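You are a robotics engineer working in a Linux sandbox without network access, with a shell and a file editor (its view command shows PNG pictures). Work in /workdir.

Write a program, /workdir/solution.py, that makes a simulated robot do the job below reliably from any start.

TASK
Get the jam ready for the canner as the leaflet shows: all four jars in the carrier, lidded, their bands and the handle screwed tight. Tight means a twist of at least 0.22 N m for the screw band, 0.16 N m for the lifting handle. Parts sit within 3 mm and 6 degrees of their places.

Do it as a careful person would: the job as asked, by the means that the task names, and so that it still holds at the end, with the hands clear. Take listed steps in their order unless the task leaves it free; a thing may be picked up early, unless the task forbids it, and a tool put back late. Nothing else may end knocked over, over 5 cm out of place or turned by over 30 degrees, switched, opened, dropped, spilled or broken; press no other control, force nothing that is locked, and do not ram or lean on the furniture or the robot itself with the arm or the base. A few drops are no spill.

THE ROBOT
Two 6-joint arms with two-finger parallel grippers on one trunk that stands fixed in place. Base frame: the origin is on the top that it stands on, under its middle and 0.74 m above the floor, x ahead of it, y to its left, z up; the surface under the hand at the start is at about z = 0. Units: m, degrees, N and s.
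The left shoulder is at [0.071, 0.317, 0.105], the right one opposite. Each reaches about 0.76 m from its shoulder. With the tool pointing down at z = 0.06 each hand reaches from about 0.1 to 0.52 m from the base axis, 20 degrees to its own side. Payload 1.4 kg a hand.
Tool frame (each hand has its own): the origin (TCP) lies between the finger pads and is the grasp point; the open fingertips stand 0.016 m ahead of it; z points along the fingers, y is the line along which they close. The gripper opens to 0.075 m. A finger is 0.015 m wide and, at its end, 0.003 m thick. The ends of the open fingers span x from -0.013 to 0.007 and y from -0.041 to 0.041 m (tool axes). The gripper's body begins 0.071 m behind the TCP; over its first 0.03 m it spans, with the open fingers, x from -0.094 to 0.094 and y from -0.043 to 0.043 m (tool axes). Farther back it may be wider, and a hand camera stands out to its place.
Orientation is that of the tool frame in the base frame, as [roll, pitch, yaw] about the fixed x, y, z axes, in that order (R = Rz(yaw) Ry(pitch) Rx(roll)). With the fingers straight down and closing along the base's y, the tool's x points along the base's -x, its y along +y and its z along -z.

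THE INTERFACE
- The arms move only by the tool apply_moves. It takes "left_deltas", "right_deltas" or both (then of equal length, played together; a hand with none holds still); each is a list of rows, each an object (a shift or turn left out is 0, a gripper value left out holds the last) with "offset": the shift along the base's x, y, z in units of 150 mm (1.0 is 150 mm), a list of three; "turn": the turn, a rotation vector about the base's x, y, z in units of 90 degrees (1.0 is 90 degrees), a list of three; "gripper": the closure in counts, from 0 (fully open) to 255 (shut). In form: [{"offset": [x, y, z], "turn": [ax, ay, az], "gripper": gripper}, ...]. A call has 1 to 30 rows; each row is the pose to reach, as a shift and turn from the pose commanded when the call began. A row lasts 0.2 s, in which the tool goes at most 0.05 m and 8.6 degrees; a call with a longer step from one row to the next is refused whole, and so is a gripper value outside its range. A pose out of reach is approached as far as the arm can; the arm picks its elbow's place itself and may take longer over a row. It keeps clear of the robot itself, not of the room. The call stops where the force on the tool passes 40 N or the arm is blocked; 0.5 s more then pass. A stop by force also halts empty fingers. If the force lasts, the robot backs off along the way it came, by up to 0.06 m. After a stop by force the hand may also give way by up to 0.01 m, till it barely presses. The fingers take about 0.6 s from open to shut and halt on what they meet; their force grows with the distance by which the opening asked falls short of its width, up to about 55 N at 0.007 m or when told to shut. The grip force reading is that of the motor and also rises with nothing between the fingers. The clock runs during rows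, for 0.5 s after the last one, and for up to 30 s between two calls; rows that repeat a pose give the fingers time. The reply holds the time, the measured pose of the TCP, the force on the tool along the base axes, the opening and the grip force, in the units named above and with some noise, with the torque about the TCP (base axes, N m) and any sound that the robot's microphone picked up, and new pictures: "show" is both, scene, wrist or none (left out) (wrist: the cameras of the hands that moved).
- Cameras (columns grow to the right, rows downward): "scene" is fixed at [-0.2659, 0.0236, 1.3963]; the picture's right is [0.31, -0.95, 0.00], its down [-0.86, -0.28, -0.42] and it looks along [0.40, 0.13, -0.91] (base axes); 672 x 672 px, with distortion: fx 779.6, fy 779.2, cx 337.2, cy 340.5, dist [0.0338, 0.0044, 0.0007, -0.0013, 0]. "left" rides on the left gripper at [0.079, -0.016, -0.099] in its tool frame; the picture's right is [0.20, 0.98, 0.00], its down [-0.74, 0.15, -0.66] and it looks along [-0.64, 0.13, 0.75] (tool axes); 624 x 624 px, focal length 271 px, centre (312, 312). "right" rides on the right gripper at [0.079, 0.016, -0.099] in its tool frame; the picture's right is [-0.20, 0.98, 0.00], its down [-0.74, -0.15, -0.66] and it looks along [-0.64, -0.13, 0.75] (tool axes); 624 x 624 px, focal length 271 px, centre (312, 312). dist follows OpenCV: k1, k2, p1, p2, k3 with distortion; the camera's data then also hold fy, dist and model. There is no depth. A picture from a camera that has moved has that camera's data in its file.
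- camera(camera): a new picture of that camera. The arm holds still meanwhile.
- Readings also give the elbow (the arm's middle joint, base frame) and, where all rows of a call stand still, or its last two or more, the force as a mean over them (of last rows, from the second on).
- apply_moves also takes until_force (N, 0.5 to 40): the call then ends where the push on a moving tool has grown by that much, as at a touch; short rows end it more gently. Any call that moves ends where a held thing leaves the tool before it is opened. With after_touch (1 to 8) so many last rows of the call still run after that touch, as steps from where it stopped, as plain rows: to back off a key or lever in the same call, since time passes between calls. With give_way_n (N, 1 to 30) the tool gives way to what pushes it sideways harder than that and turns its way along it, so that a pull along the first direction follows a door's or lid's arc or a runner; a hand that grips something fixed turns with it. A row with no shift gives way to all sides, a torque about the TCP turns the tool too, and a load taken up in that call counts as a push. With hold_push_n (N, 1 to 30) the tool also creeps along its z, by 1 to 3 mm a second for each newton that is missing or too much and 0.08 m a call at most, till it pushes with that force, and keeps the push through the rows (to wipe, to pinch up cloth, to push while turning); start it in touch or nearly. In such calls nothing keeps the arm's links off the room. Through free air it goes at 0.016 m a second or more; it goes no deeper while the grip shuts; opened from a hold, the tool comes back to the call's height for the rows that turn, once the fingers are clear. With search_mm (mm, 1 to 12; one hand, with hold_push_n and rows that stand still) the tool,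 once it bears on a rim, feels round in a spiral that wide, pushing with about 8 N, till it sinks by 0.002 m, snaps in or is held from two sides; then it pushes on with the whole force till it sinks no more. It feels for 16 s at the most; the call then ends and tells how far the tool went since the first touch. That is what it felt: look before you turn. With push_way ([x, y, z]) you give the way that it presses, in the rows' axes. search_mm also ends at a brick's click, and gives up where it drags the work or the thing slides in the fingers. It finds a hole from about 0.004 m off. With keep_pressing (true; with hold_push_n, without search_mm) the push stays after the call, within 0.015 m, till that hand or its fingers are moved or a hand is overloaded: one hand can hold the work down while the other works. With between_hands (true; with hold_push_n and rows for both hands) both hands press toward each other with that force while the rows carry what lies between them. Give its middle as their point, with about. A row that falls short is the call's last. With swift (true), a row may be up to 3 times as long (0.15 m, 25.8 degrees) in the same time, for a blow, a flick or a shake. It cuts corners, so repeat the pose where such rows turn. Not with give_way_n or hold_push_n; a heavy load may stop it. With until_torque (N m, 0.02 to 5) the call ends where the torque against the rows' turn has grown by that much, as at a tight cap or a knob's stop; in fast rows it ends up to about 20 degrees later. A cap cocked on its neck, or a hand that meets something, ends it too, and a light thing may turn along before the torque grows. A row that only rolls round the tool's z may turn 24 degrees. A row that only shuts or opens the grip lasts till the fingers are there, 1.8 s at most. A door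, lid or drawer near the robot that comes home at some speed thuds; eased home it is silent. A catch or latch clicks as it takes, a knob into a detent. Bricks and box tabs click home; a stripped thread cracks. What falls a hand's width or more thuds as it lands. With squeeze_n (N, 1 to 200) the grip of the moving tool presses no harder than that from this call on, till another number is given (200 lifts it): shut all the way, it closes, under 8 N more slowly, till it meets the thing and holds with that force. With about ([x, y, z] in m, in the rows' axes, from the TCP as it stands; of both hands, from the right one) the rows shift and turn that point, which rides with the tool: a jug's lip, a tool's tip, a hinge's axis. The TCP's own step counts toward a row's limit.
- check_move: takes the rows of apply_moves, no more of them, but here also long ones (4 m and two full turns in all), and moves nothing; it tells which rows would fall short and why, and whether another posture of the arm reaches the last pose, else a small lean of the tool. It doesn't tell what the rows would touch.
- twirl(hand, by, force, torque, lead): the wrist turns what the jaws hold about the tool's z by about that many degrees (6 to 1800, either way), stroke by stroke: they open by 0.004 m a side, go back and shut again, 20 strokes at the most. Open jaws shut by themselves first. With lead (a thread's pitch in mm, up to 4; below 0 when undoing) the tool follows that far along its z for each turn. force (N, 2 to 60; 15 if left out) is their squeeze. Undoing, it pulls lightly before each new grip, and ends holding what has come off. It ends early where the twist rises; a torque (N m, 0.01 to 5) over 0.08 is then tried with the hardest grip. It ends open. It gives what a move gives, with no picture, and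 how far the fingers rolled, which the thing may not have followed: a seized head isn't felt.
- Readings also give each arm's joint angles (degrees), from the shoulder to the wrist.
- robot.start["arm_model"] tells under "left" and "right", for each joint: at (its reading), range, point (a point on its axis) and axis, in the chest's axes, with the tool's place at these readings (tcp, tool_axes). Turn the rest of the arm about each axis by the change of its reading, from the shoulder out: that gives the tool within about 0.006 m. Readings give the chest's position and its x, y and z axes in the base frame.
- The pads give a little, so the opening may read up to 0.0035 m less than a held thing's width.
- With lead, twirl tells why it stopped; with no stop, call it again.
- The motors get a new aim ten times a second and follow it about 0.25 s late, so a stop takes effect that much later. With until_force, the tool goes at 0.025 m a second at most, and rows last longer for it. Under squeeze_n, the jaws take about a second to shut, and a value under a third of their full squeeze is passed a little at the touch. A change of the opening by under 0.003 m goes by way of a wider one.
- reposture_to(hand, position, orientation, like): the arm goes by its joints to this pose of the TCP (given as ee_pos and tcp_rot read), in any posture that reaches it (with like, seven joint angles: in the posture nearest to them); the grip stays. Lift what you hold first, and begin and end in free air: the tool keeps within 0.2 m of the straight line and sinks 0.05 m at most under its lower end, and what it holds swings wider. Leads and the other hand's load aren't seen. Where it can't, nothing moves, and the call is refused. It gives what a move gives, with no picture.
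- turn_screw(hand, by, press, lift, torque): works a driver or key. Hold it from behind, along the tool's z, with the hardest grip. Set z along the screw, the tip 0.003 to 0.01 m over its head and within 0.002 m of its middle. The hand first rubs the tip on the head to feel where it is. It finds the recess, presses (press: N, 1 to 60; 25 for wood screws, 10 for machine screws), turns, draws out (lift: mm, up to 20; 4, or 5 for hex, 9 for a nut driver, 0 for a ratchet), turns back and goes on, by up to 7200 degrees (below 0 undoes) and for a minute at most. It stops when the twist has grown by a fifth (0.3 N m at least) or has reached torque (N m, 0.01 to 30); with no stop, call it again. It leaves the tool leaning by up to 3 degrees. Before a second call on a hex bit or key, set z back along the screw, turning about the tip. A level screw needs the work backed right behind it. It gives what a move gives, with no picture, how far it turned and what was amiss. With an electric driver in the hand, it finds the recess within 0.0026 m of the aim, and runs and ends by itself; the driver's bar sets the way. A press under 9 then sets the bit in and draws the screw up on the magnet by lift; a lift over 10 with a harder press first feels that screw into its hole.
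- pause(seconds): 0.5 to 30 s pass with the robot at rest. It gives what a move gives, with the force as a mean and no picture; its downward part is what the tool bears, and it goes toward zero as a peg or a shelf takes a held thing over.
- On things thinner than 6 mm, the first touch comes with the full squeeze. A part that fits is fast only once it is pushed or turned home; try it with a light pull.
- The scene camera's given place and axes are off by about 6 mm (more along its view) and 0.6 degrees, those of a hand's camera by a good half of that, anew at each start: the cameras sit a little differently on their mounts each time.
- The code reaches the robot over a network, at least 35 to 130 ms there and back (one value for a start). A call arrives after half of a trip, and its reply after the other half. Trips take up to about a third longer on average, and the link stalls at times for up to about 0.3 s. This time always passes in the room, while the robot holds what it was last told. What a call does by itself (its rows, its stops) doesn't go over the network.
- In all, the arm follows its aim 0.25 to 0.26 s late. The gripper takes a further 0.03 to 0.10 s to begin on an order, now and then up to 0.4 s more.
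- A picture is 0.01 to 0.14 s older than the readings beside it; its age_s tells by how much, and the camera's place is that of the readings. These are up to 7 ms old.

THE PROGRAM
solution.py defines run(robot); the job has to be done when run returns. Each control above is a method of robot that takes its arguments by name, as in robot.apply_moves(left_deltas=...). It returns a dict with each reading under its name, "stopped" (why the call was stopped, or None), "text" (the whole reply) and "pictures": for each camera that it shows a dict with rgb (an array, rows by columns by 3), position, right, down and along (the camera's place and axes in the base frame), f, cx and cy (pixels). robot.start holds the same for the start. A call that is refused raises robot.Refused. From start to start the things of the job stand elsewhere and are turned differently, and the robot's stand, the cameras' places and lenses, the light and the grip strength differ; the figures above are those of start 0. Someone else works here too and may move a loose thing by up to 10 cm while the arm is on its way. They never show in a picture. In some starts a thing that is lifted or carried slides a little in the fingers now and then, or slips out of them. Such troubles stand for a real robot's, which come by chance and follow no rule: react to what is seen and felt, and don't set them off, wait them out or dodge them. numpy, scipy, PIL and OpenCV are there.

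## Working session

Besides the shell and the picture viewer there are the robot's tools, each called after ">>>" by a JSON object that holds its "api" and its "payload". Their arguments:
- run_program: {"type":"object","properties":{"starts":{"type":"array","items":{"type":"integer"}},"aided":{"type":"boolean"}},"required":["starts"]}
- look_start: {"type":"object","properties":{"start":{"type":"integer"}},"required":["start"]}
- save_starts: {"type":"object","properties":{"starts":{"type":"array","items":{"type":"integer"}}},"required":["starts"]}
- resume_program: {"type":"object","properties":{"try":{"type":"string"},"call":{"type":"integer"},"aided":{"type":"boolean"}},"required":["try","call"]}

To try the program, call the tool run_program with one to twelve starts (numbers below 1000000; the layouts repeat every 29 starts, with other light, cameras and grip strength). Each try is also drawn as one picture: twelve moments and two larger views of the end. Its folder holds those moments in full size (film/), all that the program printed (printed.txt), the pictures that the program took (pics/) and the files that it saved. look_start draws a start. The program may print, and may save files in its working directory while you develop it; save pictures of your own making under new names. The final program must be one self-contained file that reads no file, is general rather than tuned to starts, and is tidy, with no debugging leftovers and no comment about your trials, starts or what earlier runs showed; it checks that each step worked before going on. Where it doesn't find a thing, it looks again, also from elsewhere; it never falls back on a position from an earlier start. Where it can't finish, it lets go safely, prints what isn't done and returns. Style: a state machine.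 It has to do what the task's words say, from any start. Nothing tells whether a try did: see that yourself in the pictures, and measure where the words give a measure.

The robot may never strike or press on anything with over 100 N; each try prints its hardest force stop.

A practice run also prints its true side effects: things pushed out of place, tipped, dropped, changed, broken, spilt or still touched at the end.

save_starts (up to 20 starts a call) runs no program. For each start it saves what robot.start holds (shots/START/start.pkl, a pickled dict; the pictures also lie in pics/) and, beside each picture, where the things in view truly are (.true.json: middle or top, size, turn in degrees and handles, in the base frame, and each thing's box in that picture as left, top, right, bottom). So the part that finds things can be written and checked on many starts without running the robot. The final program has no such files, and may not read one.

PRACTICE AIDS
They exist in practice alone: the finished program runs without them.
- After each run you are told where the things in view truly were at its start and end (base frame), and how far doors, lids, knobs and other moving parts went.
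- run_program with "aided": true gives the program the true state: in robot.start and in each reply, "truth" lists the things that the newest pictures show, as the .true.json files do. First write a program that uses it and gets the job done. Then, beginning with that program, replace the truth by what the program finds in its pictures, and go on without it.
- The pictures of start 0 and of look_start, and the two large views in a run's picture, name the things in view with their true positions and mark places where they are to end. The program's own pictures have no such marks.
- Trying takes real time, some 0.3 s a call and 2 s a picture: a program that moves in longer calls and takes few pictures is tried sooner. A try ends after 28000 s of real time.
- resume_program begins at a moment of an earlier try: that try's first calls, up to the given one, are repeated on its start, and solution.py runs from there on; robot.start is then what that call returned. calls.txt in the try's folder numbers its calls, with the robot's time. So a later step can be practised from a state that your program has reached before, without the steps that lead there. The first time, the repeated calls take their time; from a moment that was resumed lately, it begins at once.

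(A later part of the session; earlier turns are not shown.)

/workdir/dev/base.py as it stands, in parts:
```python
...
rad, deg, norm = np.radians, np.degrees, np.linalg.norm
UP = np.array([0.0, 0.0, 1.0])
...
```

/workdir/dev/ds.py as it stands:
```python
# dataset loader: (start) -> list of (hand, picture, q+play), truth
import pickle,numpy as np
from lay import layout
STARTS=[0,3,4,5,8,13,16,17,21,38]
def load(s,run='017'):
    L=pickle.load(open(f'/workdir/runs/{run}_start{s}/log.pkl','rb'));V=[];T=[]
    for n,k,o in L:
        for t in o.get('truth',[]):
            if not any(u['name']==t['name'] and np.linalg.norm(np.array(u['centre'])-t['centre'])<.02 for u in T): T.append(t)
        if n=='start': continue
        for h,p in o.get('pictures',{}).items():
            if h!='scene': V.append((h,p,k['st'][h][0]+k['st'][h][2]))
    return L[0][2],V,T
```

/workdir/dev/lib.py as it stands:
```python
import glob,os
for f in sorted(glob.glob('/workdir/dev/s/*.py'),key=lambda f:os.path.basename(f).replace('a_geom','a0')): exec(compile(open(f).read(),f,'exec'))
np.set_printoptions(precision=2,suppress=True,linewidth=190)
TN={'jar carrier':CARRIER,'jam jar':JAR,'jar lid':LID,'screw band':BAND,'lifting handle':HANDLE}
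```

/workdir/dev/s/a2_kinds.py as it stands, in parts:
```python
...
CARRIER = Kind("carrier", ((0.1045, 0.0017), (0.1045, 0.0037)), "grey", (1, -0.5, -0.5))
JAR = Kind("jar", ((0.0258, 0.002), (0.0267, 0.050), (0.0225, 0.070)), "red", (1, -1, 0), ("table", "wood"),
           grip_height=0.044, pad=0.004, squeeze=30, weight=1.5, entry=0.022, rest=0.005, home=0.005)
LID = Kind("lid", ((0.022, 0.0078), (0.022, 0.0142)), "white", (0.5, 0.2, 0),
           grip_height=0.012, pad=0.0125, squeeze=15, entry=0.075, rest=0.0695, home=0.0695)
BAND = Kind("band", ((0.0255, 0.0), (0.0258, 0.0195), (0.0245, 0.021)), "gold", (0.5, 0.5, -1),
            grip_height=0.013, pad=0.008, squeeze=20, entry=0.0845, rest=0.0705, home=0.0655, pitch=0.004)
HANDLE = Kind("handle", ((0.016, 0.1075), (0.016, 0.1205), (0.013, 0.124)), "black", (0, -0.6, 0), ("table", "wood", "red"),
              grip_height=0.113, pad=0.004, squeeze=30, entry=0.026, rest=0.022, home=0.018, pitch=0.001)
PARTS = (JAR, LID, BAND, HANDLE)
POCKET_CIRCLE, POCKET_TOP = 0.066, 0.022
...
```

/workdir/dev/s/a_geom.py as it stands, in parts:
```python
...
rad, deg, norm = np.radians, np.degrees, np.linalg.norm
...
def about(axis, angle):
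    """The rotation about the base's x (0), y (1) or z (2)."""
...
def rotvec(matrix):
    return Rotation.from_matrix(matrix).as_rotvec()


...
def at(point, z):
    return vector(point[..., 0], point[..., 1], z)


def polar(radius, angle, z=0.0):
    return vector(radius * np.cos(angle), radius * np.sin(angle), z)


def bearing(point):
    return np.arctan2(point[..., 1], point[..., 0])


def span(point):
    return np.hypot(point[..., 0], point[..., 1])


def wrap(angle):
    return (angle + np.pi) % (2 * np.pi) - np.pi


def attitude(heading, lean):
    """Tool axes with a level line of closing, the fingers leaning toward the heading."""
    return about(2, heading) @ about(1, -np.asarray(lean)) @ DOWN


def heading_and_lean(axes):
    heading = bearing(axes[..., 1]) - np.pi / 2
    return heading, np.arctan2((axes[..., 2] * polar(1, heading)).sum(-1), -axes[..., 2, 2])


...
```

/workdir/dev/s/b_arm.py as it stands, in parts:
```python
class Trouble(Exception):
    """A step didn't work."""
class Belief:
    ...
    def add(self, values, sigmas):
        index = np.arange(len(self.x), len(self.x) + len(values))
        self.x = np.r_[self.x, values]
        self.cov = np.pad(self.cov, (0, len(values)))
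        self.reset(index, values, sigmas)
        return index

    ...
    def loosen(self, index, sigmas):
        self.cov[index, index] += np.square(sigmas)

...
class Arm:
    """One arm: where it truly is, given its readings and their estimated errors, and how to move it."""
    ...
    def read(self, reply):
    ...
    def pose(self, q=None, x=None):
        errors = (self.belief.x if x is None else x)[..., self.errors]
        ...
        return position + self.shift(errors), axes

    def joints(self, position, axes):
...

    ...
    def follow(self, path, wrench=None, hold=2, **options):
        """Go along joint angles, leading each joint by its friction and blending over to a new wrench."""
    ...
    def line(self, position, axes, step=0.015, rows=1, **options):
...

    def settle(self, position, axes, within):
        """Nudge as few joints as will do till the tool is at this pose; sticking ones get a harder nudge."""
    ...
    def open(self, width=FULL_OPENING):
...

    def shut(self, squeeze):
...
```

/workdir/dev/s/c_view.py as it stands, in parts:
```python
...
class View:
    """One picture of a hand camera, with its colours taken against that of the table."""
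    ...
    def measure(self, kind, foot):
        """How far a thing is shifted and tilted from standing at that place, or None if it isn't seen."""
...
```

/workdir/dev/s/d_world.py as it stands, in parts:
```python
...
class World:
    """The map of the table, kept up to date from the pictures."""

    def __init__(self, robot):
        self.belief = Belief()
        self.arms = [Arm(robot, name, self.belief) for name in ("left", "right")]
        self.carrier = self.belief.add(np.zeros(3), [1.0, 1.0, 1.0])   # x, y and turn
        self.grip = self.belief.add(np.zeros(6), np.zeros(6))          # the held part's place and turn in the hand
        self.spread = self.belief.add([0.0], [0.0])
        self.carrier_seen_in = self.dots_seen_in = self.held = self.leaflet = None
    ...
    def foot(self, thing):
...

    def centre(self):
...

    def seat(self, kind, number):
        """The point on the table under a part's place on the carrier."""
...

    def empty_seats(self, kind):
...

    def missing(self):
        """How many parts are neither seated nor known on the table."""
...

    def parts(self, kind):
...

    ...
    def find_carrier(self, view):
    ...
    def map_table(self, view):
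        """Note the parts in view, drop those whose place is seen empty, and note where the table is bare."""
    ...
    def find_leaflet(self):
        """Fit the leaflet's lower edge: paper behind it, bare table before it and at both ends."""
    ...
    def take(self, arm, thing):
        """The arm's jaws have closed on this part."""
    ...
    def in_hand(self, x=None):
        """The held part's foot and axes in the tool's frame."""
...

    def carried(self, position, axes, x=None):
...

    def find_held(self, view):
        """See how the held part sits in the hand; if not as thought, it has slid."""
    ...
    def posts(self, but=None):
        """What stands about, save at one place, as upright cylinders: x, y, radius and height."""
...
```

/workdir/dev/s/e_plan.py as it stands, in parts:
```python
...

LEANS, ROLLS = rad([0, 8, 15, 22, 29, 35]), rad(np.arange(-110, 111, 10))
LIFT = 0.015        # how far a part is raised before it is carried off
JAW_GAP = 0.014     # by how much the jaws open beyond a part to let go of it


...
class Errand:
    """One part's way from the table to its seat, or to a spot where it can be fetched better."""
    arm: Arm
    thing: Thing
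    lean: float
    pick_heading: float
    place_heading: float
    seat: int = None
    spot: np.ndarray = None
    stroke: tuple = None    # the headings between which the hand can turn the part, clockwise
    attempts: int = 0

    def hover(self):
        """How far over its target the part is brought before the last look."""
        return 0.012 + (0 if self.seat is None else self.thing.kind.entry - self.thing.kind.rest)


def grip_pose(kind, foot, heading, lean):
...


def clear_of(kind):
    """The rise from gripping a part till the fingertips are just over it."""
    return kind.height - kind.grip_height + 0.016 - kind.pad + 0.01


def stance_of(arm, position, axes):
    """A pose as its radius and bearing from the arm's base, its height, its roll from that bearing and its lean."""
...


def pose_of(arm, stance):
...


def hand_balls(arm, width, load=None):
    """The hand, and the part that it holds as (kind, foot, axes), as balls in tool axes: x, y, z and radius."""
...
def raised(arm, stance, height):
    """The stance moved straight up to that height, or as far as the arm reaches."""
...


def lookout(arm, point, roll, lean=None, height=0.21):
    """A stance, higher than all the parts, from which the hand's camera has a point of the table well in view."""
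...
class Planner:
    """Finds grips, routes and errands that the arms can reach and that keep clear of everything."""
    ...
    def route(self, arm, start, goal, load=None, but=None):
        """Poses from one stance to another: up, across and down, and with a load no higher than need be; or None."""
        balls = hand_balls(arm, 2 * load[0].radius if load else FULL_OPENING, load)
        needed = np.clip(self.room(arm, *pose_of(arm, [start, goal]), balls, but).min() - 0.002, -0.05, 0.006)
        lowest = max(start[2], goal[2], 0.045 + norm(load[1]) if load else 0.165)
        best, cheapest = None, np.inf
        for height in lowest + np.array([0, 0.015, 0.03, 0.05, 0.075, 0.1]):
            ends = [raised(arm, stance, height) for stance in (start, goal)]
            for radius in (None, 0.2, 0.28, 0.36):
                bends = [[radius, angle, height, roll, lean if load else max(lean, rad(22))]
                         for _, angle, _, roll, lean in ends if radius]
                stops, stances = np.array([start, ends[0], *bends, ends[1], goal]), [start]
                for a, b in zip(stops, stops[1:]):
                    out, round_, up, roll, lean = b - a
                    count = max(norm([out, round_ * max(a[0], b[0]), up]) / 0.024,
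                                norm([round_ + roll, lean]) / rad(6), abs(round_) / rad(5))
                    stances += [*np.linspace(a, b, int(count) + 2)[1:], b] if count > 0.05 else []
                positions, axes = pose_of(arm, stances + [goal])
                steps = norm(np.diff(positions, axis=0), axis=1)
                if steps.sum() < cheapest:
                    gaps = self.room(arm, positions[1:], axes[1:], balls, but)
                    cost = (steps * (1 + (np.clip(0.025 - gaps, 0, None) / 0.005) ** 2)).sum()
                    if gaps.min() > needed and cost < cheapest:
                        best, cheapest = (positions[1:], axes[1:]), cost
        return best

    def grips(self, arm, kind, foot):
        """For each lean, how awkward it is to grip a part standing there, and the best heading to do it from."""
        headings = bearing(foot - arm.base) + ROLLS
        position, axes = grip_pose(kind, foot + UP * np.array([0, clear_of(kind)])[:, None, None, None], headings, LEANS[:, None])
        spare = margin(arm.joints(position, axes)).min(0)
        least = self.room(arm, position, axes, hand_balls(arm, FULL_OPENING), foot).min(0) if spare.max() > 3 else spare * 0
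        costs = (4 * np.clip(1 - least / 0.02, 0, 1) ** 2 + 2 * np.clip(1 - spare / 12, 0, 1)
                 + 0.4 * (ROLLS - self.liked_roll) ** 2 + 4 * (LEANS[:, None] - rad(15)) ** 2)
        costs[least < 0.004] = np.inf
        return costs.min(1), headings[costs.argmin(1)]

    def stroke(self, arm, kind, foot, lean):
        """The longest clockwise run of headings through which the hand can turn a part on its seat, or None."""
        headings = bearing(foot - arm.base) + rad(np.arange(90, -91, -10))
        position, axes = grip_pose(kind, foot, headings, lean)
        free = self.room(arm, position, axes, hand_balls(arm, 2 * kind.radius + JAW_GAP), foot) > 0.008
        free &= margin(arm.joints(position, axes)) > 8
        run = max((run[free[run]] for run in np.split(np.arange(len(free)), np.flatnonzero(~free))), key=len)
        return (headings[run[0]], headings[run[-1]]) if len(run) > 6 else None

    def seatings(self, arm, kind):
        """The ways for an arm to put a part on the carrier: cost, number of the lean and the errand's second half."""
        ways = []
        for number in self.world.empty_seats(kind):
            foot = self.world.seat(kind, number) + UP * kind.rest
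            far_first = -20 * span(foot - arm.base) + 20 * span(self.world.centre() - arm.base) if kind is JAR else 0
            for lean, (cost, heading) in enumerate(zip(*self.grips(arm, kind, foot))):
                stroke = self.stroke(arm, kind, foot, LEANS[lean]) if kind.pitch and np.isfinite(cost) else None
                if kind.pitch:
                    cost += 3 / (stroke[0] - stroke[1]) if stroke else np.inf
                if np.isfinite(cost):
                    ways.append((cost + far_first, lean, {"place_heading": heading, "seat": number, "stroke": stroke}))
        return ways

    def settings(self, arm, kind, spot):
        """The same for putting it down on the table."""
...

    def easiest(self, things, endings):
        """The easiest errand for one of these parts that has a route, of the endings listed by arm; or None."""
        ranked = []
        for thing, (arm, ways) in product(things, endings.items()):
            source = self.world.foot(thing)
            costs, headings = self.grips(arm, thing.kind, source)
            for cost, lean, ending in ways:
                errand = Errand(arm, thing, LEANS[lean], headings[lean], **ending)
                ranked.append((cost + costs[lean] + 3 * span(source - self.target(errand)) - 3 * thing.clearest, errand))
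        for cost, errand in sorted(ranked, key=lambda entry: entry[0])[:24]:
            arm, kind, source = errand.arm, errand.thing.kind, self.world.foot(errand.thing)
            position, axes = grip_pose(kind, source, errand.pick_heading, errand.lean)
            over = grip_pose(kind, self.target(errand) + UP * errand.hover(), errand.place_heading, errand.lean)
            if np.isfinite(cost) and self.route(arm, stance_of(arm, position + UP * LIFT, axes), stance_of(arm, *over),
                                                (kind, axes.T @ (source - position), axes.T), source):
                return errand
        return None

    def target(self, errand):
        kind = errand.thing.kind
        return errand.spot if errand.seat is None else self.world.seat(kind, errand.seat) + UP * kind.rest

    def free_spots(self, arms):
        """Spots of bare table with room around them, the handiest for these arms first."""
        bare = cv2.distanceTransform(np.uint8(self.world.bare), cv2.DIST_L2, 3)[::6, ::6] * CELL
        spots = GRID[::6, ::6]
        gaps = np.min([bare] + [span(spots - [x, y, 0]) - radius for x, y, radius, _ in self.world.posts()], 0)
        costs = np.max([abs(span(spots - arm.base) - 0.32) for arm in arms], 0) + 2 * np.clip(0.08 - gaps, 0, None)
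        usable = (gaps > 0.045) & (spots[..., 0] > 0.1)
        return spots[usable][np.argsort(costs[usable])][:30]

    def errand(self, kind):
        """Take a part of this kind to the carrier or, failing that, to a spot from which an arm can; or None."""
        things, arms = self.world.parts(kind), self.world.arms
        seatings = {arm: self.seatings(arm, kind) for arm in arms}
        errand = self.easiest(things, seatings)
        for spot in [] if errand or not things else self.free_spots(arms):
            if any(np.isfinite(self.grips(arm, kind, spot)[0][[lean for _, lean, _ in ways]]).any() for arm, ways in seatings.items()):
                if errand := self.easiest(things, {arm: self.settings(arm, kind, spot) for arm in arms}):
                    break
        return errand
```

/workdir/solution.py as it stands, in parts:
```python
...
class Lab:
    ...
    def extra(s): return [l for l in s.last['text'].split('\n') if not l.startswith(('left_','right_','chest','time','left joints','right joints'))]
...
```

```bash
cd /workdir/dev; python - <<'E'
p='s/e_plan.py';t=open(p).read()
t=t.replace('rad([0, 8, 15, 22, 29, 35]), rad(np.arange(-110, 111, 10))','rad([-24, -12, 0, 8, 15, 22, 29, 35]), rad(np.arange(-130, 131, 10))')
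t=t.replace('''def clear_of(kind):''','''def opening(kind):
    """How far the jaws stand open round a part."""
    return 2 * kind.radius + 0.018


def clear_of(kind):''').replace("JAW_GAP = 0.014     # by how much the jaws open beyond a part to let go of it\n","RELAY_COST = 1.0    # the bother of setting a part down on the way\n")
t=t.replace('hand_balls(arm, 2 * kind.radius + JAW_GAP)','hand_balls(arm, opening(kind))').replace('hand_balls(arm, FULL_OPENING), foot)','hand_balls(arm, opening(kind)), foot)')
t=t.replace('hand_balls(arm, 2 * load[0].radius if load else FULL_OPENING, load)','hand_balls(arm, 2 * load[0].radius if load else arm.width, load)')
t=t.replace('+ 4 * (LEANS[:, None] - rad(15)) ** 2)','+ 5 * (LEANS[:, None] - rad(15)) ** 2)')
t=t.replace('''    attempts: int = 0

''','''    cost: float = 0.0
    attempts: int = 0

''')
old=t[t.index('    def easiest'):t.index('    def target')]
new='''    def easiest(self, things, endings):
        """The easiest errand for one of these parts that has a route, of the endings listed by arm; or None."""
        errands = []
        for thing, (arm, ways) in product(things, endings.items()):
            source = self.world.foot(thing)
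            costs, headings = self.grips(arm, thing.kind, source)
            for cost, lean, ending in ways:
                errand = Errand(arm, thing, LEANS[lean], headings[lean], **ending)
                errand.cost = cost + costs[lean] + 2 * span(source - self.target(errand)) - 3 * thing.clearest
                errands += [errand] if np.isfinite(errand.cost) else []
        for errand in sorted(errands, key=lambda errand: errand.cost)[:24]:
            arm, kind, source = errand.arm, errand.thing.kind, self.world.foot(errand.thing)
            position, axes = grip_pose(kind, source, errand.pick_heading, errand.lean)
            over = grip_pose(kind, self.target(errand) + UP * errand.hover(), errand.place_heading, errand.lean)
            if self.route(arm, stance_of(arm, position + UP * LIFT, axes), stance_of(arm, *over),
                          (kind, axes.T @ (source - position), axes.T), source):
                return errand
        return None

'''
t=t.replace(old,new)
old=t[t.index('    def free_spots'):]
new='''    def free_spots(self, arms):
        """A few spots of bare table with room around them, the handiest for these arms first."""
        bare = cv2.distanceTransform(np.uint8(self.world.bare), cv2.DIST_L2, 3)[::4, ::4] * CELL
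        spots, chosen = GRID[::4, ::4], []
        gaps = np.min([bare] + [span(spots - [x, y, 0]) - radius for x, y, radius, _ in self.world.posts()], 0)
        costs = np.max([abs(span(spots - arm.base) - 0.29) for arm in arms], 0) + 2 * np.clip(0.08 - gaps, 0, None)
        usable = (gaps > 0.045) & (spots[..., 0] > 0.1)
        for spot in spots[usable][np.argsort(costs[usable])][:300]:
            if len(chosen) < 5 and all(span(spot - other) > 0.05 for other in chosen):
                chosen.append(spot)
        return chosen

    def errand(self, kind):
        """Take a part of this kind to the carrier or, if that is easier, first to a handier spot; or None."""
        things, arms = self.world.parts(kind), self.world.arms
        seatings = {arm: self.seatings(arm, kind) for arm in arms}
        errands = [self.easiest(things, seatings)]
        for group in (arms, arms[:1], arms[1:]):
            for spot in self.free_spots(group):
                onward = min((cost + self.grips(arm, kind, spot)[0][lean] + 2 * span(spot - self.world.centre())
                              for arm, ways in seatings.items() for cost, lean, _ in ways), default=np.inf)
                if np.isfinite(onward) and (relay := self.easiest(things, {arm: self.settings(arm, kind, spot) for arm in group})):
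                    relay.cost += onward + RELAY_COST
                    errands.append(relay)
        return min(filter(None, errands), key=lambda errand: errand.cost, default=None)


'''
new=new.replace('''                onward = min((cost + self.grips(arm, kind, spot)[0][lean] + 2 * span(spot - self.world.centre())
                              for arm, ways in seatings.items() for cost, lean, _ in ways), default=np.inf)
''','''                picks = {arm: self.grips(arm, kind, spot)[0] + 2 * span(spot - self.world.centre()) for arm in arms}
                onward = min((cost + picks[arm][lean] for arm in arms for cost, lean, _ in seatings[arm]), default=np.inf)
''')
t=t.replace(old,new);open(p,'w').write(t)
E
export OMP_NUM_THREADS=1 OPENBLAS_NUM_THREADS=1; python pl1.py 0,1,2,3,4,5,6,7,8,9,10,11,12,13 >/tmp/p1 & python pl1.py 14,15,16,17,18,19,20,21,22,23,24,25,26,27,28 > /tmp/p2; wait; cat /tmp/p1 /tmp/p2
```

```text
0 13  jL15 jL15 jL15 jL8 lL15 lL8 >R15 lL15 >R0 lL15 bL15/180 bL15/180 bL29/160 >R15 bL15/180 hL22/160 20s
1 13  jL15 jL15 jL15 >L15 jR15 lR15 lR15 lR15 lR15 bR15/180 bL15/180 bR15/100 >R15 bL15/170 hL22/160 22s
2 13  jL15 jL15 jL8 jL15 lL15 lL15 lL22 >R15 lL15 bL15/180 bL22/180 >R15 bL15/180 >R15 bL15/180 hL29/160 15s
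3 13  jL15 jL15 jL15 jL15 lL15 lL15 lL15 lL22 bL22/180 bL22/180 >R15 bL15/180 >R15 bL15/180 >L8 hL15/160 19s
4 13  jL15 jL15 jL15 jL15 lL15 lR15 lR22 lL35 bL15/180 bL15/180 >R29 bL15/180 >R-12 bL8/180 hL22/160 23s
5 13  jL22 jL15 jL15 jR35 lR15 lL15 lL15 lR22 bR15/180 bR22/120 bR22/120 >R15 bL15/140 hL22/100 15s
6 13  jL15 jL15 jL15 jL15 lL15 lL15 lL22 lL29 bL15/180 bL15/180 bL15/180 >R15 bL15/180 hL15/180 10s
7 13  jL15 jL15 jL15 jL15 lL15 lL15 lR29 >R15 lL15 bL15/180 bL22/180 >R15 bL15/180 >R15 bL22/140 hL22/140 20s
8 13  jL15 jL15 jL15 jL35 lL15 lL15 lL15 >R15 lL15 bL15/180 bL15/180 bL15/180 bL15/180 hL15/160 17s
9 13  jR15 jR15 jR15 >L15 jL29 lR15 lR15 lR15 lR8 bR15/180 bR15/180 bR15/180 bR22/60 hR15/160 18s
10 13  jL15 jL15 jL15 jL15 lL15 lL15 lL22 lL22 bL15/180 bL15/180 bL15/180 >R15 bL15/180 hL15/160 19s
11 12  jL29 jL22 jR29 jL15 lR15 lR22 lL15 lL22 bL15/180 bR15/160 bR22/100 >R15 bL22/120 (unknown) 16s
12 13  jL15 jL15 jL15 jL22 lL15 lL15 lL15 >R22 lL15 bL15/180 bL15/180 bL15/180 bL22/180 hL35/160 17s
13 13  jL15 jL15 jL15 jL22 lL15 lL15 >R15 lL15 lL-12 bL15/180 bL15/180 >R15 bL15/180 bL35/180 hL15/160 18s
14 13  jL15 jL15 jL15 jL22 lL15 lL15 lL15 lL35 bL15/180 bL15/180 bL22/180 >R15 bL15/180 hL15/160 20s
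15 13  jL15 jL15 jL15 jL22 lL15 lL15 lL22 lL35 bL15/180 >R15 bL15/180 >R15 bL15/180 >R22 bL15/180 hL22/160 18s
16 13  jR15 jL22 jL29 jL35 lR15 lR15 lR8 lR15 bR15/180 bR15/180 bR15/180 bR15/180 hL22/100 17s
17 13  jL15 jL15 >L22 jR15 jL15 lR15 lR15 lR15 lR15 bR15/180 bR15/140 bR15/120 bR15/100 hL15/160 16s
18 12  jL15 jL15 jL15 jL15 lL15 lL29 >R15 lL15 (unknown) bL15/180 bL15/180 bL15/180 >R15 bL15/180 hL15/160 15s
19 13  jR15 jR15 jR15 jR22 lR15 lR15 lR15 lR22 bR15/180 bR15/180 bR15/180 bR15/180 hR22/160 15s
20 13  jL15 jL15 jL15 jR35 lL15 lR29 lL22 >R22 lL15 bL15/180 bL15/180 >R15 bL15/180 >R15 bL15/180 hL15/160 19s
21 13  jL15 jL15 jL15 jL22 lL15 lL15 >R15 lL15 >R15 lL15 bL15/180 bL15/180 bL22/180 bL22/180 hL35/160 17s
22 12  jL15 jL15 jL15 jL15 lL15 lL15 >R15 lL15 (unknown) bL15/180 bL29/160 >R15 bL15/180 >R0 bL15/180 hL22/140 18s
23 13  jL15 jR29 jL15 jR22 lR15 lR15 lR15 lR22 bR22/160 bR15/180 bR15/160 bR22/120 hL22/140 19s
24 13  jL15 jL15 jL15 jL15 lL15 lL15 lL15 lL15 bL15/180 >R15 bL15/180 >R15 bL15/180 >R15 bL15/140 hL22/140 22s
25 13  jL15 jL15 jL15 jL0 lL15 lL15 lL15 lL22 bL15/180 bL22/180 >R15 bL15/180 >R22 bL15/180 hL22/160 18s
26 12  jL15 jL15 jL15 (unknown) lL15 lL15 >R15 lL15 lL29 bL15/180 bL29/160 bL22/180 >R15 bL15/180 hL22/160 16s
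27 13  jL15 jL15 jL15 jL15 lR15 lR15 lR22 lR29 bR15/180 bR15/160 bR22/120 >R15 bL15/180 hL15/160 19s
28 13  jL15 jL15 jL8 jL29 lL15 lL15 lL15 lL15 bL15/180 bL15/180 bL0/180 bL15/70 hL15/160 16s
```

```bash
cd /workdir/dev; python - <<'E'
p='s/e_plan.py';t=open(p).read()
t=t.replace('''        ways = []
        for number in self.world.empty_seats(kind):
            foot = self.world.seat(kind, number) + UP * kind.rest
            far_first = -20 * span(foot - arm.base) + 20 * span(self.world.centre() - arm.base) if kind is JAR else 0
''','''        ways, feet = [], {number: self.world.seat(kind, number) + UP * kind.rest for number in self.world.empty_seats(kind)}
        for number, foot in feet.items():
            far_first = 15 * max(span(other - arm.base) - span(foot - arm.base) for other in feet.values()) * (kind is JAR)
''')
open(p,'w').write(t)
E
cat > s/f_job.py <<'E'
# ---------------------------------------------------------------- the job

@dataclass(frozen=True)
class Screwing:
    """How a part is screwed on. Twists are as read, with about 0.05 N m of the wrist's friction in them."""
    step: float         # the turn between two readings of the twist
    press: float        # while it runs freely ...
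    final_press: float  # ... and for the last twist, when it keeps what is below from turning along ...
    final_side: float   # ... together with a push against the pocket's wall
    tight: float


SCREWING = {BAND: Screwing(rad(30), 20, 38, 11, 0.31), HANDLE: Screwing(rad(20), 10, 14, 0, 0.28)}
SEATING_TWIST = 0.13
MOST_TROUBLES = 20


class Job:
    """The state machine: each state is a method that returns the next one."""

    def __init__(self, robot):
        self.robot, self.world = robot, World(robot)
        self.planner = Planner(self.world)
        self.errand, self.active = None, None
        self.troubles = self.surveys = self.given_up = 0

    def run(self):
        state = self.start
        while state:
            try:
                state = state()
            except (Trouble, self.robot.Refused) as trouble:
                print(f"{state.__name__}: {trouble}")
                self.troubles += 1
                self.planner.liked_roll = rad([0, 50, -50][self.troubles % 3])
                state = self.recover if self.troubles <= MOST_TROUBLES else self.report

    # -- moving and looking

    def travel(self, arm, stance, **options):
        """Go to a stance by a clear route; the other arm makes way first."""
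        world = self.world
        if self.active not in (None, arm):
            self.park()
        self.active = arm
        way = self.planner.route(arm, stance_of(arm, *arm.pose()), stance, world.held and (world.held, *world.in_hand()))
        if way is None:
            raise Trouble(f"no clear route for the {arm.name} arm")
        world.belief.loosen(arm.errors[6:9], [0.0004] * 3)
        return arm.follow(arm.joints(*way), **options)

    def park(self):
        self.travel(self.active, np.array([0.25, rad(65) * self.active.side, 0.24, 0, rad(25)]))
        self.active = None

    def observe(self, arm, reply):
        view = View(arm, reply["pictures"][arm.name])
        self.world.find_carrier(view)
        if self.world.carrier_seen_in and not self.world.held:
            self.world.map_table(view)
        return view

    def look_from(self, arm, stance):
        return self.observe(arm, self.travel(arm, stance, hold=3, show="wrist"))

    def lookouts(self, roll):
        """Stances from which the two hands see the whole table."""
        for arm in sorted(self.world.arms, key=lambda arm: arm is not self.active):
            for radius, angle in ((0.2, -60), (0.55, -45), (0.55, 0), (0.2, 0), (0.2, 60), (0.55, 45)):
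                yield arm, lookout(arm, arm.base + polar(radius, rad(angle) * arm.side), roll, height=0.25)

    def pose_for(self, foot):
        """The tool's pose that has the held part upright with its foot there."""
        offset, turn = self.world.in_hand()
        axes = about(2, self.errand.place_heading) @ turn.T
        return foot - axes @ offset, axes

    def holds(self, arm, kind):
        return abs(arm.width - 2 * kind.radius + 0.001) < 0.004

    # -- states: finding things

    def start(self):
        for arm in self.world.arms:
            position, _ = arm.pose()
            arm.line(at(position, 0.21), attitude(bearing(position - arm.base), rad(25)))
        for self.active in self.world.arms:
            self.park()
        return self.seek_carrier

    def seek_carrier(self):
        for roll in rad([0, 50, -50]):
            for arm, stance in self.lookouts(roll):
                self.world.find_carrier(View(arm, self.travel(arm, stance, hold=3, show="wrist")["pictures"][arm.name]))
                if self.world.carrier_seen_in:
                    return self.calibrate
        print("The carrier is nowhere to be seen.")
        return self.finish

    def calibrate(self):
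        """Each hand looks at the carrier from several sides, which shows the errors of its arm."""
        for arm in sorted(self.world.arms, key=lambda arm: span(self.world.centre() - arm.base)):
            for roll, lean in ((0, None), (65, None), (0, rad(34)), (-65, None), (0, rad(6))):
                reply = self.travel(arm, lookout(arm, self.world.centre(), rad(roll), lean), hold=3, show="wrist")
                self.world.find_carrier(View(arm, reply["pictures"][arm.name]))
        if not self.world.dots_seen_in:
            raise Trouble("the carrier's dots weren't made out")
        return self.survey

    def survey(self):
        """Look the table over; while parts are missing, again from other sides."""
        for roll in rad([0, 55, -55]):
            for arm, stance in self.lookouts(roll):
                self.look_from(arm, stance)
                if self.surveys and not self.world.missing():
                    return self.choose
            self.surveys += 1
            self.world.find_leaflet()
            if not self.world.missing():
                break
        self.given_up = self.world.missing()
        return self.choose

    def choose(self):
        kind = next((kind for kind in PARTS if self.world.empty_seats(kind)), None)
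        if kind is None:
            return self.finish
        if self.world.missing() > self.given_up:
            return self.survey
        self.errand = self.planner.errand(kind)
        if self.errand is None:
            print(f"No {kind.name} is in sight and within reach.")
            return self.finish
        return self.approach

    # -- states: one errand

    def approach(self):
        """Go over the part and look, go lower and look again: it may have been moved."""
        errand, world = self.errand, self.world
        arm, thing, kind = errand.arm, errand.thing, errand.thing.kind
        planned = world.foot(thing)
        arm.open(opening(kind))
        for low in (False, True):
            position, axes = grip_pose(kind, world.foot(thing) + UP * clear_of(kind), errand.pick_heading, errand.lean)
            world.belief.loosen(thing.index, [0.003, 0.003])
            if low:
                view = self.observe(arm, arm.line(position, axes, hold=3, show="wrist"))
            else:
                view = self.look_from(arm, raised(arm, stance_of(arm, position, axes), max(0.165, position[2] + 0.04)))
            if thing not in world.loose or span(world.foot(thing) - planned) > 0.012:
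                return self.choose
        if thing.seen_in is not view:
            world.loose.remove(thing)
            raise Trouble(f"the {kind.name} isn't seen from close by")
        return self.grasp

    def grasp(self):
        errand, world = self.errand, self.world
        arm, kind = errand.arm, errand.thing.kind
        position, axes = grip_pose(kind, world.foot(errand.thing), errand.pick_heading, errand.lean)
        arm.settle(position + UP * clear_of(kind), axes, (0.002, 0.002, 0.005))
        arm.line(position, axes, step=0.008)
        arm.settle(position, axes, (0.0012, 0.0012, 0.0015))
        arm.shut(kind.squeeze)
        if not self.holds(arm, kind):
            raise Trouble(f"the jaws didn't close on the {kind.name}")
        world.take(arm, errand.thing)
        reply = arm.line(position + UP * LIFT, axes, step=0.005, wrench=[0, 0, kind.weight, 0, 0, 0], hold=3, show="wrist")
        world.find_held(View(arm, reply["pictures"][arm.name]))
        return self.carry

    def carry(self):
        errand, arm = self.errand, self.errand.arm
        view = self.look_from(arm, stance_of(arm, *self.pose_for(self.planner.target(errand) + UP * errand.hover())))
        if not self.holds(arm, self.world.held):
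            raise Trouble(f"the {self.world.held.name} has left the hand")
        self.world.find_held(view)
        return self.place

    def place(self):
        errand, world = self.errand, self.world
        arm, kind, target = errand.arm, world.held, self.planner.target(errand)
        above = self.pose_for(target + UP * (errand.hover() - 0.007))
        arm.line(*above, step=0.004)
        arm.settle(*above, (0.0007, 0.0007, 0.003) if errand.spot is None else (0.003,) * 3)
        arm.line(*self.pose_for(target + UP * (errand.hover() - 0.013)), step=0.003, hold=0)
        arm.line(*self.pose_for(target - UP * 0.001), step=0.003, rows=3, wrench=[0, 0, -3, 0, 0, 0])
        short = world.carried(*arm.pose())[0][2] - target[2]
        if errand.spot is None and short > max(0.0025, (kind.entry - kind.rest) / 4):
            errand.attempts += 1
            if errand.attempts > 3:
                raise Trouble(f"the {kind.name} doesn't go home")
            arm.line(*self.pose_for(target + UP * errand.hover()), step=0.005, wrench=[0, 0, kind.weight, 0, 0, 0])
            return self.carry
        return self.screw if errand.stroke else self.release

    def turn(self, heading, turned, press=0.0, side=0.0, rows=1, pace=rad(5)):
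        """Turn the hand about the seated part's axis, pressing down and toward the carrier's middle."""
        errand, arm, kind = self.errand, self.errand.arm, self.errand.thing.kind
        foot = at(self.planner.target(errand), max(kind.rest - kind.pitch * turned / rad(360), kind.home))
        now = heading + wrap(heading_and_lean(arm.pose()[1])[0] - heading + rad(170) * 0)
        headings = np.linspace(errand.place_heading, heading, max(int(abs(heading - errand.place_heading) / pace) + 1, rows) + 1)[1:]
        force = side * (self.world.centre() - at(foot, 0)) / POCKET_CIRCLE - press * UP
        position, axes = grip_pose(kind, foot, headings, errand.lean)
        errand.place_heading = heading
        arm.follow(arm.joints(position, axes), np.r_[force, np.cross(axes[-1, :, 2] * kind.pad, force)], hold=0)
        return arm.moment[2]

    def screw(self):
        """Stroke by stroke till the part seats, then a last twist with a firm press."""
        errand, arm, kind = self.errand, self.errand.arm, self.errand.thing.kind
        (first, last), way = errand.stroke, SCREWING[kind]
        turned, needed, seated = 0.0, (kind.rest - kind.home) / kind.pitch * rad(360), False
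        self.turn(first, 0, press=3)
        while True:
            arm.shut(200)
            if not self.holds(arm, kind):
                raise Trouble(f"the jaws didn't close on the {kind.name}")
            push = (way.final_press, way.final_side) if seated else (way.press, 0)
            self.turn(errand.place_heading, turned, *push, rows=5)
            while errand.place_heading > last + rad(1):
                step = min(rad(10) if seated else way.step, errand.place_heading - last)
                turned += step
                twist = self.turn(errand.place_heading - step, turned, *push, pace=rad(3 if seated else 5))
                if seated and twist > way.tight:
                    self.turn(errand.place_heading, turned, rows=5)
                    return self.release
                if not seated and twist > SEATING_TWIST and turned > needed / 2:
                    seated, push = True, (way.final_press, way.final_side)
                    self.turn(errand.place_heading, turned, *push, rows=5)
            self.turn(errand.place_heading, turned, rows=5)
            if turned > needed + rad(500):
                raise Trouble(f"the {kind.name} doesn't get tight")
            arm.open(opening(kind))
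            self.turn(first, turned, pace=rad(7))

    def release(self):
        errand, world = self.errand, self.world
        arm, kind = errand.arm, errand.thing.kind
        position, axes = arm.pose()
        arm.line(position, axes, rows=2, wrench=np.zeros(6))
        arm.open(opening(kind))
        world.held = None
        if errand.spot is None:
            world.seated[kind].add(errand.seat)
        stance = raised(arm, stance_of(arm, position, axes), position[2] + clear_of(kind) + 0.015)
        self.view = self.observe(arm, arm.line(*pose_of(arm, stance), step=0.01, hold=3, show="wrist"))
        return self.check if errand.spot is None else self.choose

    def check(self):
        errand, kind = self.errand, self.errand.thing.kind
        self.measured = self.view.measure(kind, at(self.planner.target(errand), kind.home))
        return self.choose

    # -- states: when something is amiss, and the end

    def recover(self):
        return self.report

    def finish(self):
        if self.active:
            self.park()
        return self.report

    def report(self):
        left = [f"{len(self.world.empty_seats(kind))} {kind.name}(s)" for kind in PARTS if self.world.empty_seats(kind)]
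        print("Not in place: " + ", ".join(left) if left else "The jam is ready for the canner.")


def run(robot):
    Job(robot).run()
E
cat > dbg.py <<'E'


# ================= debugging tail (development only)
import pickle,builtins,traceback,base64,zlib,os,time as _time,copy
np.set_printoptions(precision=1,suppress=True,linewidth=220)
_out=open('out.txt','w');_log=[];_T={};_G={'calls':0,'time':0,'views':[],'last':None}
def dp(*a): builtins.print(*a,file=_out,flush=True)
def print(*a): builtins.print(*a);dp('!!',*a)
TN={'jar carrier':CARRIER,'jam jar':JAR,'jar lid':LID,'screw band':BAND,'lifting handle':HANDLE}
def tr(kind,p):
    c=[t for t in (_G['last'] or {}).get('truth',[]) if TN.get(t['name']) is kind]
    if not c: return None
    t=min(c,key=lambda t:span(np.array(t['centre'])-p));f=np.array(t['centre'])-UP*{CARRIER:.013,JAR:.035,LID:.0075,BAND:.0105,HANDLE:.062}[kind]
    return (f,t['tilt'],t['yaw']) if span(f-p)<.06 else None
class Spy:
    def __init__(s,r): s.r=r;s.Refused=r.Refused;s.start=r.start
    def __getattr__(s,n):
        def f(**k):
            _G['calls']+=1;o=getattr(s.r,n)(**k)
            if 'time' in o and 'left_ee_pos' in o: _G['time']=o['time']
            if o.get('pictures'): _G['last']=o
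            _log.append((n,k,{x:v for x,v in o.items() if x!='pictures'}))
            ex=[l for l in o['text'].split('\n') if l.strip() and not l.startswith(('left_','right_','chest','time','left joints','right joints','truth','picture'))]
            if ex: dp('    text',_G['calls'],ex)
            return o
        return f
_V=View.__init__
def _vi(s,arm,pic):
    _V(s,arm,pic);_G['views'].append(dict(call=_G['calls'],hand=arm.name,q=s.q,width=arm.width,jpg=cv2.imencode('.png',pic['rgb'][:440])[1] if KEEP else None,f=pic['f'],truth=_G['last'].get('truth'),x=arm.belief.x.copy(),state=_G.get('state'),mount=arm.mount,table=arm.table_colour,job=_G['info']()))
View.__init__=_vi
def truth_seat(kind,n,W):
    c=tr(CARRIER,W.centre())
    if c is None: return None
    S=[at(c[0],0)+polar(0 if kind is HANDLE else .066,rad(c[2]+45+90*k)) for k in range(4)]
    return min(S,key=lambda s:span(s-W.seat(kind,n)))
def snap(job,state):
    W=job.world;keep=[(t,t.seen_in) for t in W.loose];j=copy.copy(job)
    class P(pickle.Pickler):
        def persistent_id(s,o): return 'robot' if isinstance(o,Spy) else 'view' if isinstance(o,View) else ('kind',o.name) if isinstance(o,Kind) else ('cls',o.__name__) if isinstance(o,type) and o.__name__ in('Job','World','Arm','Belief','Planner','Errand','Thing') else None
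    import io;b=io.BytesIO();P(b).dump(job)
    open(f"snap_{_G['calls']:04d}_{state}.b64",'w').write(base64.b64encode(zlib.compress(b.getvalue())).decode())
def unsnap(s,robot):
    class U(pickle.Unpickler):
        def persistent_load(s,p): return robot if p=='robot' else 'view' if p=='view' else globals()[p[1]] if p[0]=='cls' else globals()[p[1].upper()]
    import io;return U(io.BytesIO(zlib.decompress(base64.b64decode(s)))).load()
def wrap_state(name):
    f=getattr(Job,name)
    def g(s):
        _G['state']=name;W=s.world
        if name in('choose','screw','carry'): snap(s,name)
        if STOP and STOP(s,name): return None
        n=f(s);e=s.errand;m=''
        try:
            if name=='calibrate' or name=='survey':
                for a in W.arms:
                    x=W.belief.x[a.errors];sd=np.sqrt(np.diag(W.belief.cov)[a.errors]);m+=f'\n   {a.name[0]} {deg(x[:6])} {x[6:12]*1e3} sd {deg(sd[:6])} {sd[6:12]*1e3}'
                m+=f'\n   missing {W.missing()} n {len(W.loose)} C {W.centre()*1e3} leaflet {W.leaflet and (W.leaflet[0]*1e3,deg(W.leaflet[1]))}'
            elif name=='choose' and e and n==s.approach:
                f0=W.foot(e.thing);t=s.planner.target(e);a=e.arm
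                m=f'=== {e.thing.kind.name} {a.name} lean {deg(e.lean):.0f} from {f0[:2]*1e3} r{span(f0-a.base)*1e3:.0f} roll {deg(e.pick_heading-bearing(f0-a.base)):.0f} to {e.seat} {t[:2]*1e3} r{span(t-a.base)*1e3:.0f} roll {deg(e.place_heading-bearing(t-a.base)):.0f} stroke {e.stroke and deg(np.array(e.stroke)-bearing(t-a.base))} cost {e.cost:.1f}'
            elif name=='approach':
                t=tr(e.thing.kind,W.foot(e.thing));m=f'seen-true {t and (W.foot(e.thing)-t[0])*1e3}'
            elif name in('grasp','carry') and W.held:
                p,R=W.carried(*e.arm.pose());t=tr(W.held,p);g=W.belief.x[W.grip]
                m=f'w {e.arm.width} grip {g[:3]*1e3} tilt {deg(g[3:5]-[0,e.lean])} sd {np.sqrt(np.diag(W.belief.cov)[W.grip[:3]])*1e3} held {_G.get("held")}'
                if t:
                    if name=='carry' and e.seat is not None and (S:=truth_seat(W.held,e.seat,W)) is not None: m+=f' REL {((p-W.seat(W.held,e.seat))-(t[0]-S))*1e3} dots {W.dots_seen_in is _G["view"]} car {W.carrier_seen_in is _G["view"]}'
                    else: m+=f' abs {(p-t[0])*1e3}'
                    m+=f' truetilt {t[1]}'
            elif name=='place' and W.held:
                m=f'off {(W.carried(*e.arm.pose())[0]-s.planner.target(e))*1e3} F {e.arm.force} -> {n.__name__}'
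            elif name=='check':
                k=e.thing.kind;p=at(s.planner.target(e),k.home);t=tr(k,p);S=truth_seat(k,e.seat,W);M=getattr(s,'measured',None)
                m=f'measured {M and (M[0]*1e3,round(float(deg(M[1])),1))} true {t and S is not None and ((t[0]-at(S,k.home))*1e3,t[1])}'
        except Exception: m=traceback.format_exc()
        dp(f"[{_G['calls']} {_G['time']:.0f}s] {name}",m)
        return n
    g.__name__=name;setattr(Job,name,g)
for _n in ('start seek_carrier calibrate survey choose approach grasp carry place screw release check recover finish '+MORE).split(): wrap_state(_n)
_fh=World.find_held
def _fh2(s,v): _G['view']=v;r=_fh(s,v);_G['held']=r;return r
World.find_held=_fh2
_turn=Job.turn
def _turn2(s,heading,turned,press=0,side=0,**k):
    r=_turn(s,heading,turned,press,side,**k);a=s.errand.arm;K=s.errand.thing.kind
    if VERB and press: 
        p,R=a.pose();dp(f'     turn {deg(turned):.0f} N{press}/{side} M {r:.2f} F {a.force} at {(p+R[:,2]*K.pad-UP*K.grip_height-s.planner.target(s.errand))*1e3} lean {deg(heading_and_lean(R)[1]-s.errand.lean):.1f} {deg(R[2,1]):.1f} hd {deg(wrap(heading_and_lean(R)[0]-heading)):.1f}')
    return r
Job.turn=_turn2
_settle=Arm.settle
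def _settle2(s,p,R,w):
    c=_G['calls'];e0=(s.pose()[0]-p)*1e3;_settle(s,p,R,w)
    if VERB or _G['calls']-c>3: dp('     settle',e0,'->',(s.pose()[0]-p)*1e3,deg(rotvec(s.pose()[1]@R.T)),_G['calls']-c)
Arm.settle=_settle2
def run(robot):
    spy=Spy(robot);_G['last']=robot.start
    try:
        if SNAP:
            job=unsnap(SNAP,spy);first=getattr(job,FIRST);job.start=first
            for a in job.world.arms: a.read(robot.start)
        else: job=Job(spy)
        _G['info']=lambda:(job.errand and job.errand.thing.kind.name,job.errand and job.errand.seat,job.world.held and job.world.held.name)
        if HOOK: HOOK(job)
        job.run()
    except Exception: dp(traceback.format_exc());raise
    finally: pickle.dump((_log,_G['views']),open('log.pkl','wb'));dp('END calls',_G['calls'],'time',_G['time'],'cpu',_time.process_time())
E
cat > build.sh <<'E'
#!/bin/bash
# build.sh            -> final file;  build.sh dev [extra.py] -> with the debugging tail
cd /workdir/dev
cat s/a_geom.py s/a2_kinds.py s/b_arm.py s/c_view.py s/d_world.py s/e_plan.py s/f_job.py > ../solution.py
if [ "$1" = dev ]; then
  echo "KEEP=True;VERB=False;SNAP=STOP=HOOK=None;MORE=''" >> ../solution.py
  [ -n "$2" ] && cat "$2" >> ../solution.py
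  cat dbg.py >> ../solution.py
fi
python -m py_compile ../solution.py && wc -l ../solution.py
E
chmod +x build.sh; echo "VERB=True" > /tmp/x.py; ./build.sh dev /tmp/x.py
```

```text
1295 ../solution.py
```

>>> {"api": "run_program", "payload": {"starts": [0,19], "aided": true}}

```text
start 0: the program ran to its end; ended at 112 s after 31 calls; force stops 0; side effects: none; picture: runs/018_start0/film.png
truly, at the start (base frame, m): jar carrier middle [0.398, 0.18, 0.013], turned 118.0 degrees; jam jar middle [0.167, 0.367, 0.035], turned -18.0 degrees; jar lid middle [0.543, -0.195, 0.008], turned 119.0 degrees; jam jar middle [0.156, 0.493, 0.035], turned -76.0 degrees; jar lid middle [0.178, -0.282, 0.008], turned -1.0 degrees; jam jar middle [0.329, 0.447, 0.035], turned -39.0 degrees; jar lid middle [0.155, 0.22, 0.008], turned 96.0 degrees; jam jar middle [0.451, 0.488, 0.035], turned 93.0 degrees; jar lid middle [0.194, 0.146, 0.008], turned -97.0 degrees; screw band middle [0.527, -0.013, 0.011], turned -105.0 degrees; screw band middle [0.239, -0.125, 0.011], turned 137.0 degrees; screw band middle [0.175, -0.025, 0.011], turned 152.0 degrees; screw band middle [0.307, -0.286, 0.011], turned 69.0 degrees; lifting handle middle [0.244, 0.437, 0.062], turned 107.0 degrees; handle holder middle [0.323, 0.59, 0.014], turned -90.0 degrees
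truly, at the end (base frame, m): jar carrier middle [0.398, 0.18, 0.013], turned 118.0 degrees; jam jar middle [0.167, 0.367, 0.035], turned -18.0 degrees; jar lid middle [0.543, -0.195, 0.008], turned 119.0 degrees; jam jar middle [0.156, 0.493, 0.035], turned -76.0 degrees; jam jar middle [0.329, 0.447, 0.035], turned -39.0 degrees; jar lid middle [0.155, 0.22, 0.008], turned 96.0 degrees; jam jar middle [0.451, 0.488, 0.035], turned 93.0 degrees; jar lid middle [0.194, 0.146, 0.008], turned -97.0 degrees; screw band middle [0.527, -0.013, 0.011], turned -105.0 degrees; screw band middle [0.239, -0.125, 0.011], turned 137.0 degrees; screw band middle [0.175, -0.025, 0.011], turned 152.0 degrees; screw band middle [0.307, -0.286, 0.011], turned 69.0 degrees; lifting handle middle [0.244, 0.437, 0.062], turned 107.0 degrees; handle holder middle [0.323, 0.59, 0.014], turned -90.0 degrees
calibrate: no clear route for the right arm
Not in place: 4 jar(s), 4 lid(s), 4 band(s), 1 handle(s)

start 19: the program ran to its end; ended at 79 s after 23 calls; force stops 0; side effects: none; picture: runs/018_start19/film.png
truly, at the start (base frame, m): jar carrier middle [0.281, -0.192, 0.013], turned 107.0 degrees; jam jar middle [0.267, 0.02, 0.035], turned -83.0 degrees; jar lid middle [0.444, -0.387, 0.008], turned -84.0 degrees; jam jar middle [0.407, 0.063, 0.035], turned 31.0 degrees; jar lid middle [0.144, -0.369, 0.008], turned -134.0 degrees; jam jar middle [0.134, 0.073, 0.035], turned -165.0 degrees; jar lid middle [0.308, -0.399, 0.008], turned -66.0 degrees; jam jar middle [0.226, 0.122, 0.035], turned 78.0 degrees; jar lid middle [0.163, -0.513, 0.008], turned 38.0 degrees; screw band middle [0.16, -0.666, 0.011], turned 6.0 degrees; screw band middle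 [0.306, -0.523, 0.011], turned 60.0 degrees; screw band middle [0.393, -0.533, 0.011], turned -108.0 degrees; screw band middle [0.338, -0.646, 0.011], turned 42.0 degrees; lifting handle middle [0.071, -0.111, 0.062], turned -78.0 degrees; handle holder middle [0.323, 0.19, 0.014], turned -90.0 degrees; leaflet middle [0.645, -0.286, 0.133], turned -75.0 degrees
truly, at the end (base frame, m): jar carrier middle [0.281, -0.192, 0.013], turned 107.0 degrees; jam jar middle [0.267, 0.02, 0.035], turned -83.0 degrees; jar lid middle [0.444, -0.387, 0.008], turned -84.0 degrees; jam jar middle [0.407, 0.063, 0.035], turned 31.0 degrees; jar lid middle [0.144, -0.369, 0.008], turned -134.0 degrees; jam jar middle [0.134, 0.073, 0.035], turned -165.0 degrees; jar lid middle [0.308, -0.399, 0.008], turned -66.0 degrees; jam jar middle [0.226, 0.122, 0.035], turned 78.0 degrees; jar lid middle [0.163, -0.513, 0.008], turned 38.0 degrees; screw band middle [0.16, -0.666, 0.011], turned 6.0 degrees; screw band middle [0.306, -0.523, 0.011], turned 60.0 degrees; screw band middle [0.393, -0.533, 0.011], turned -108.0 degrees; screw band middle [0.338, -0.646, 0.011], turned 42.0 degrees; lifting handle middle [0.071, -0.111, 0.062], turned -78.0 degrees
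calibrate: no clear route for the left arm
Not in place: 4 jar(s), 4 lid(s), 4 band(s), 1 handle(s)
```

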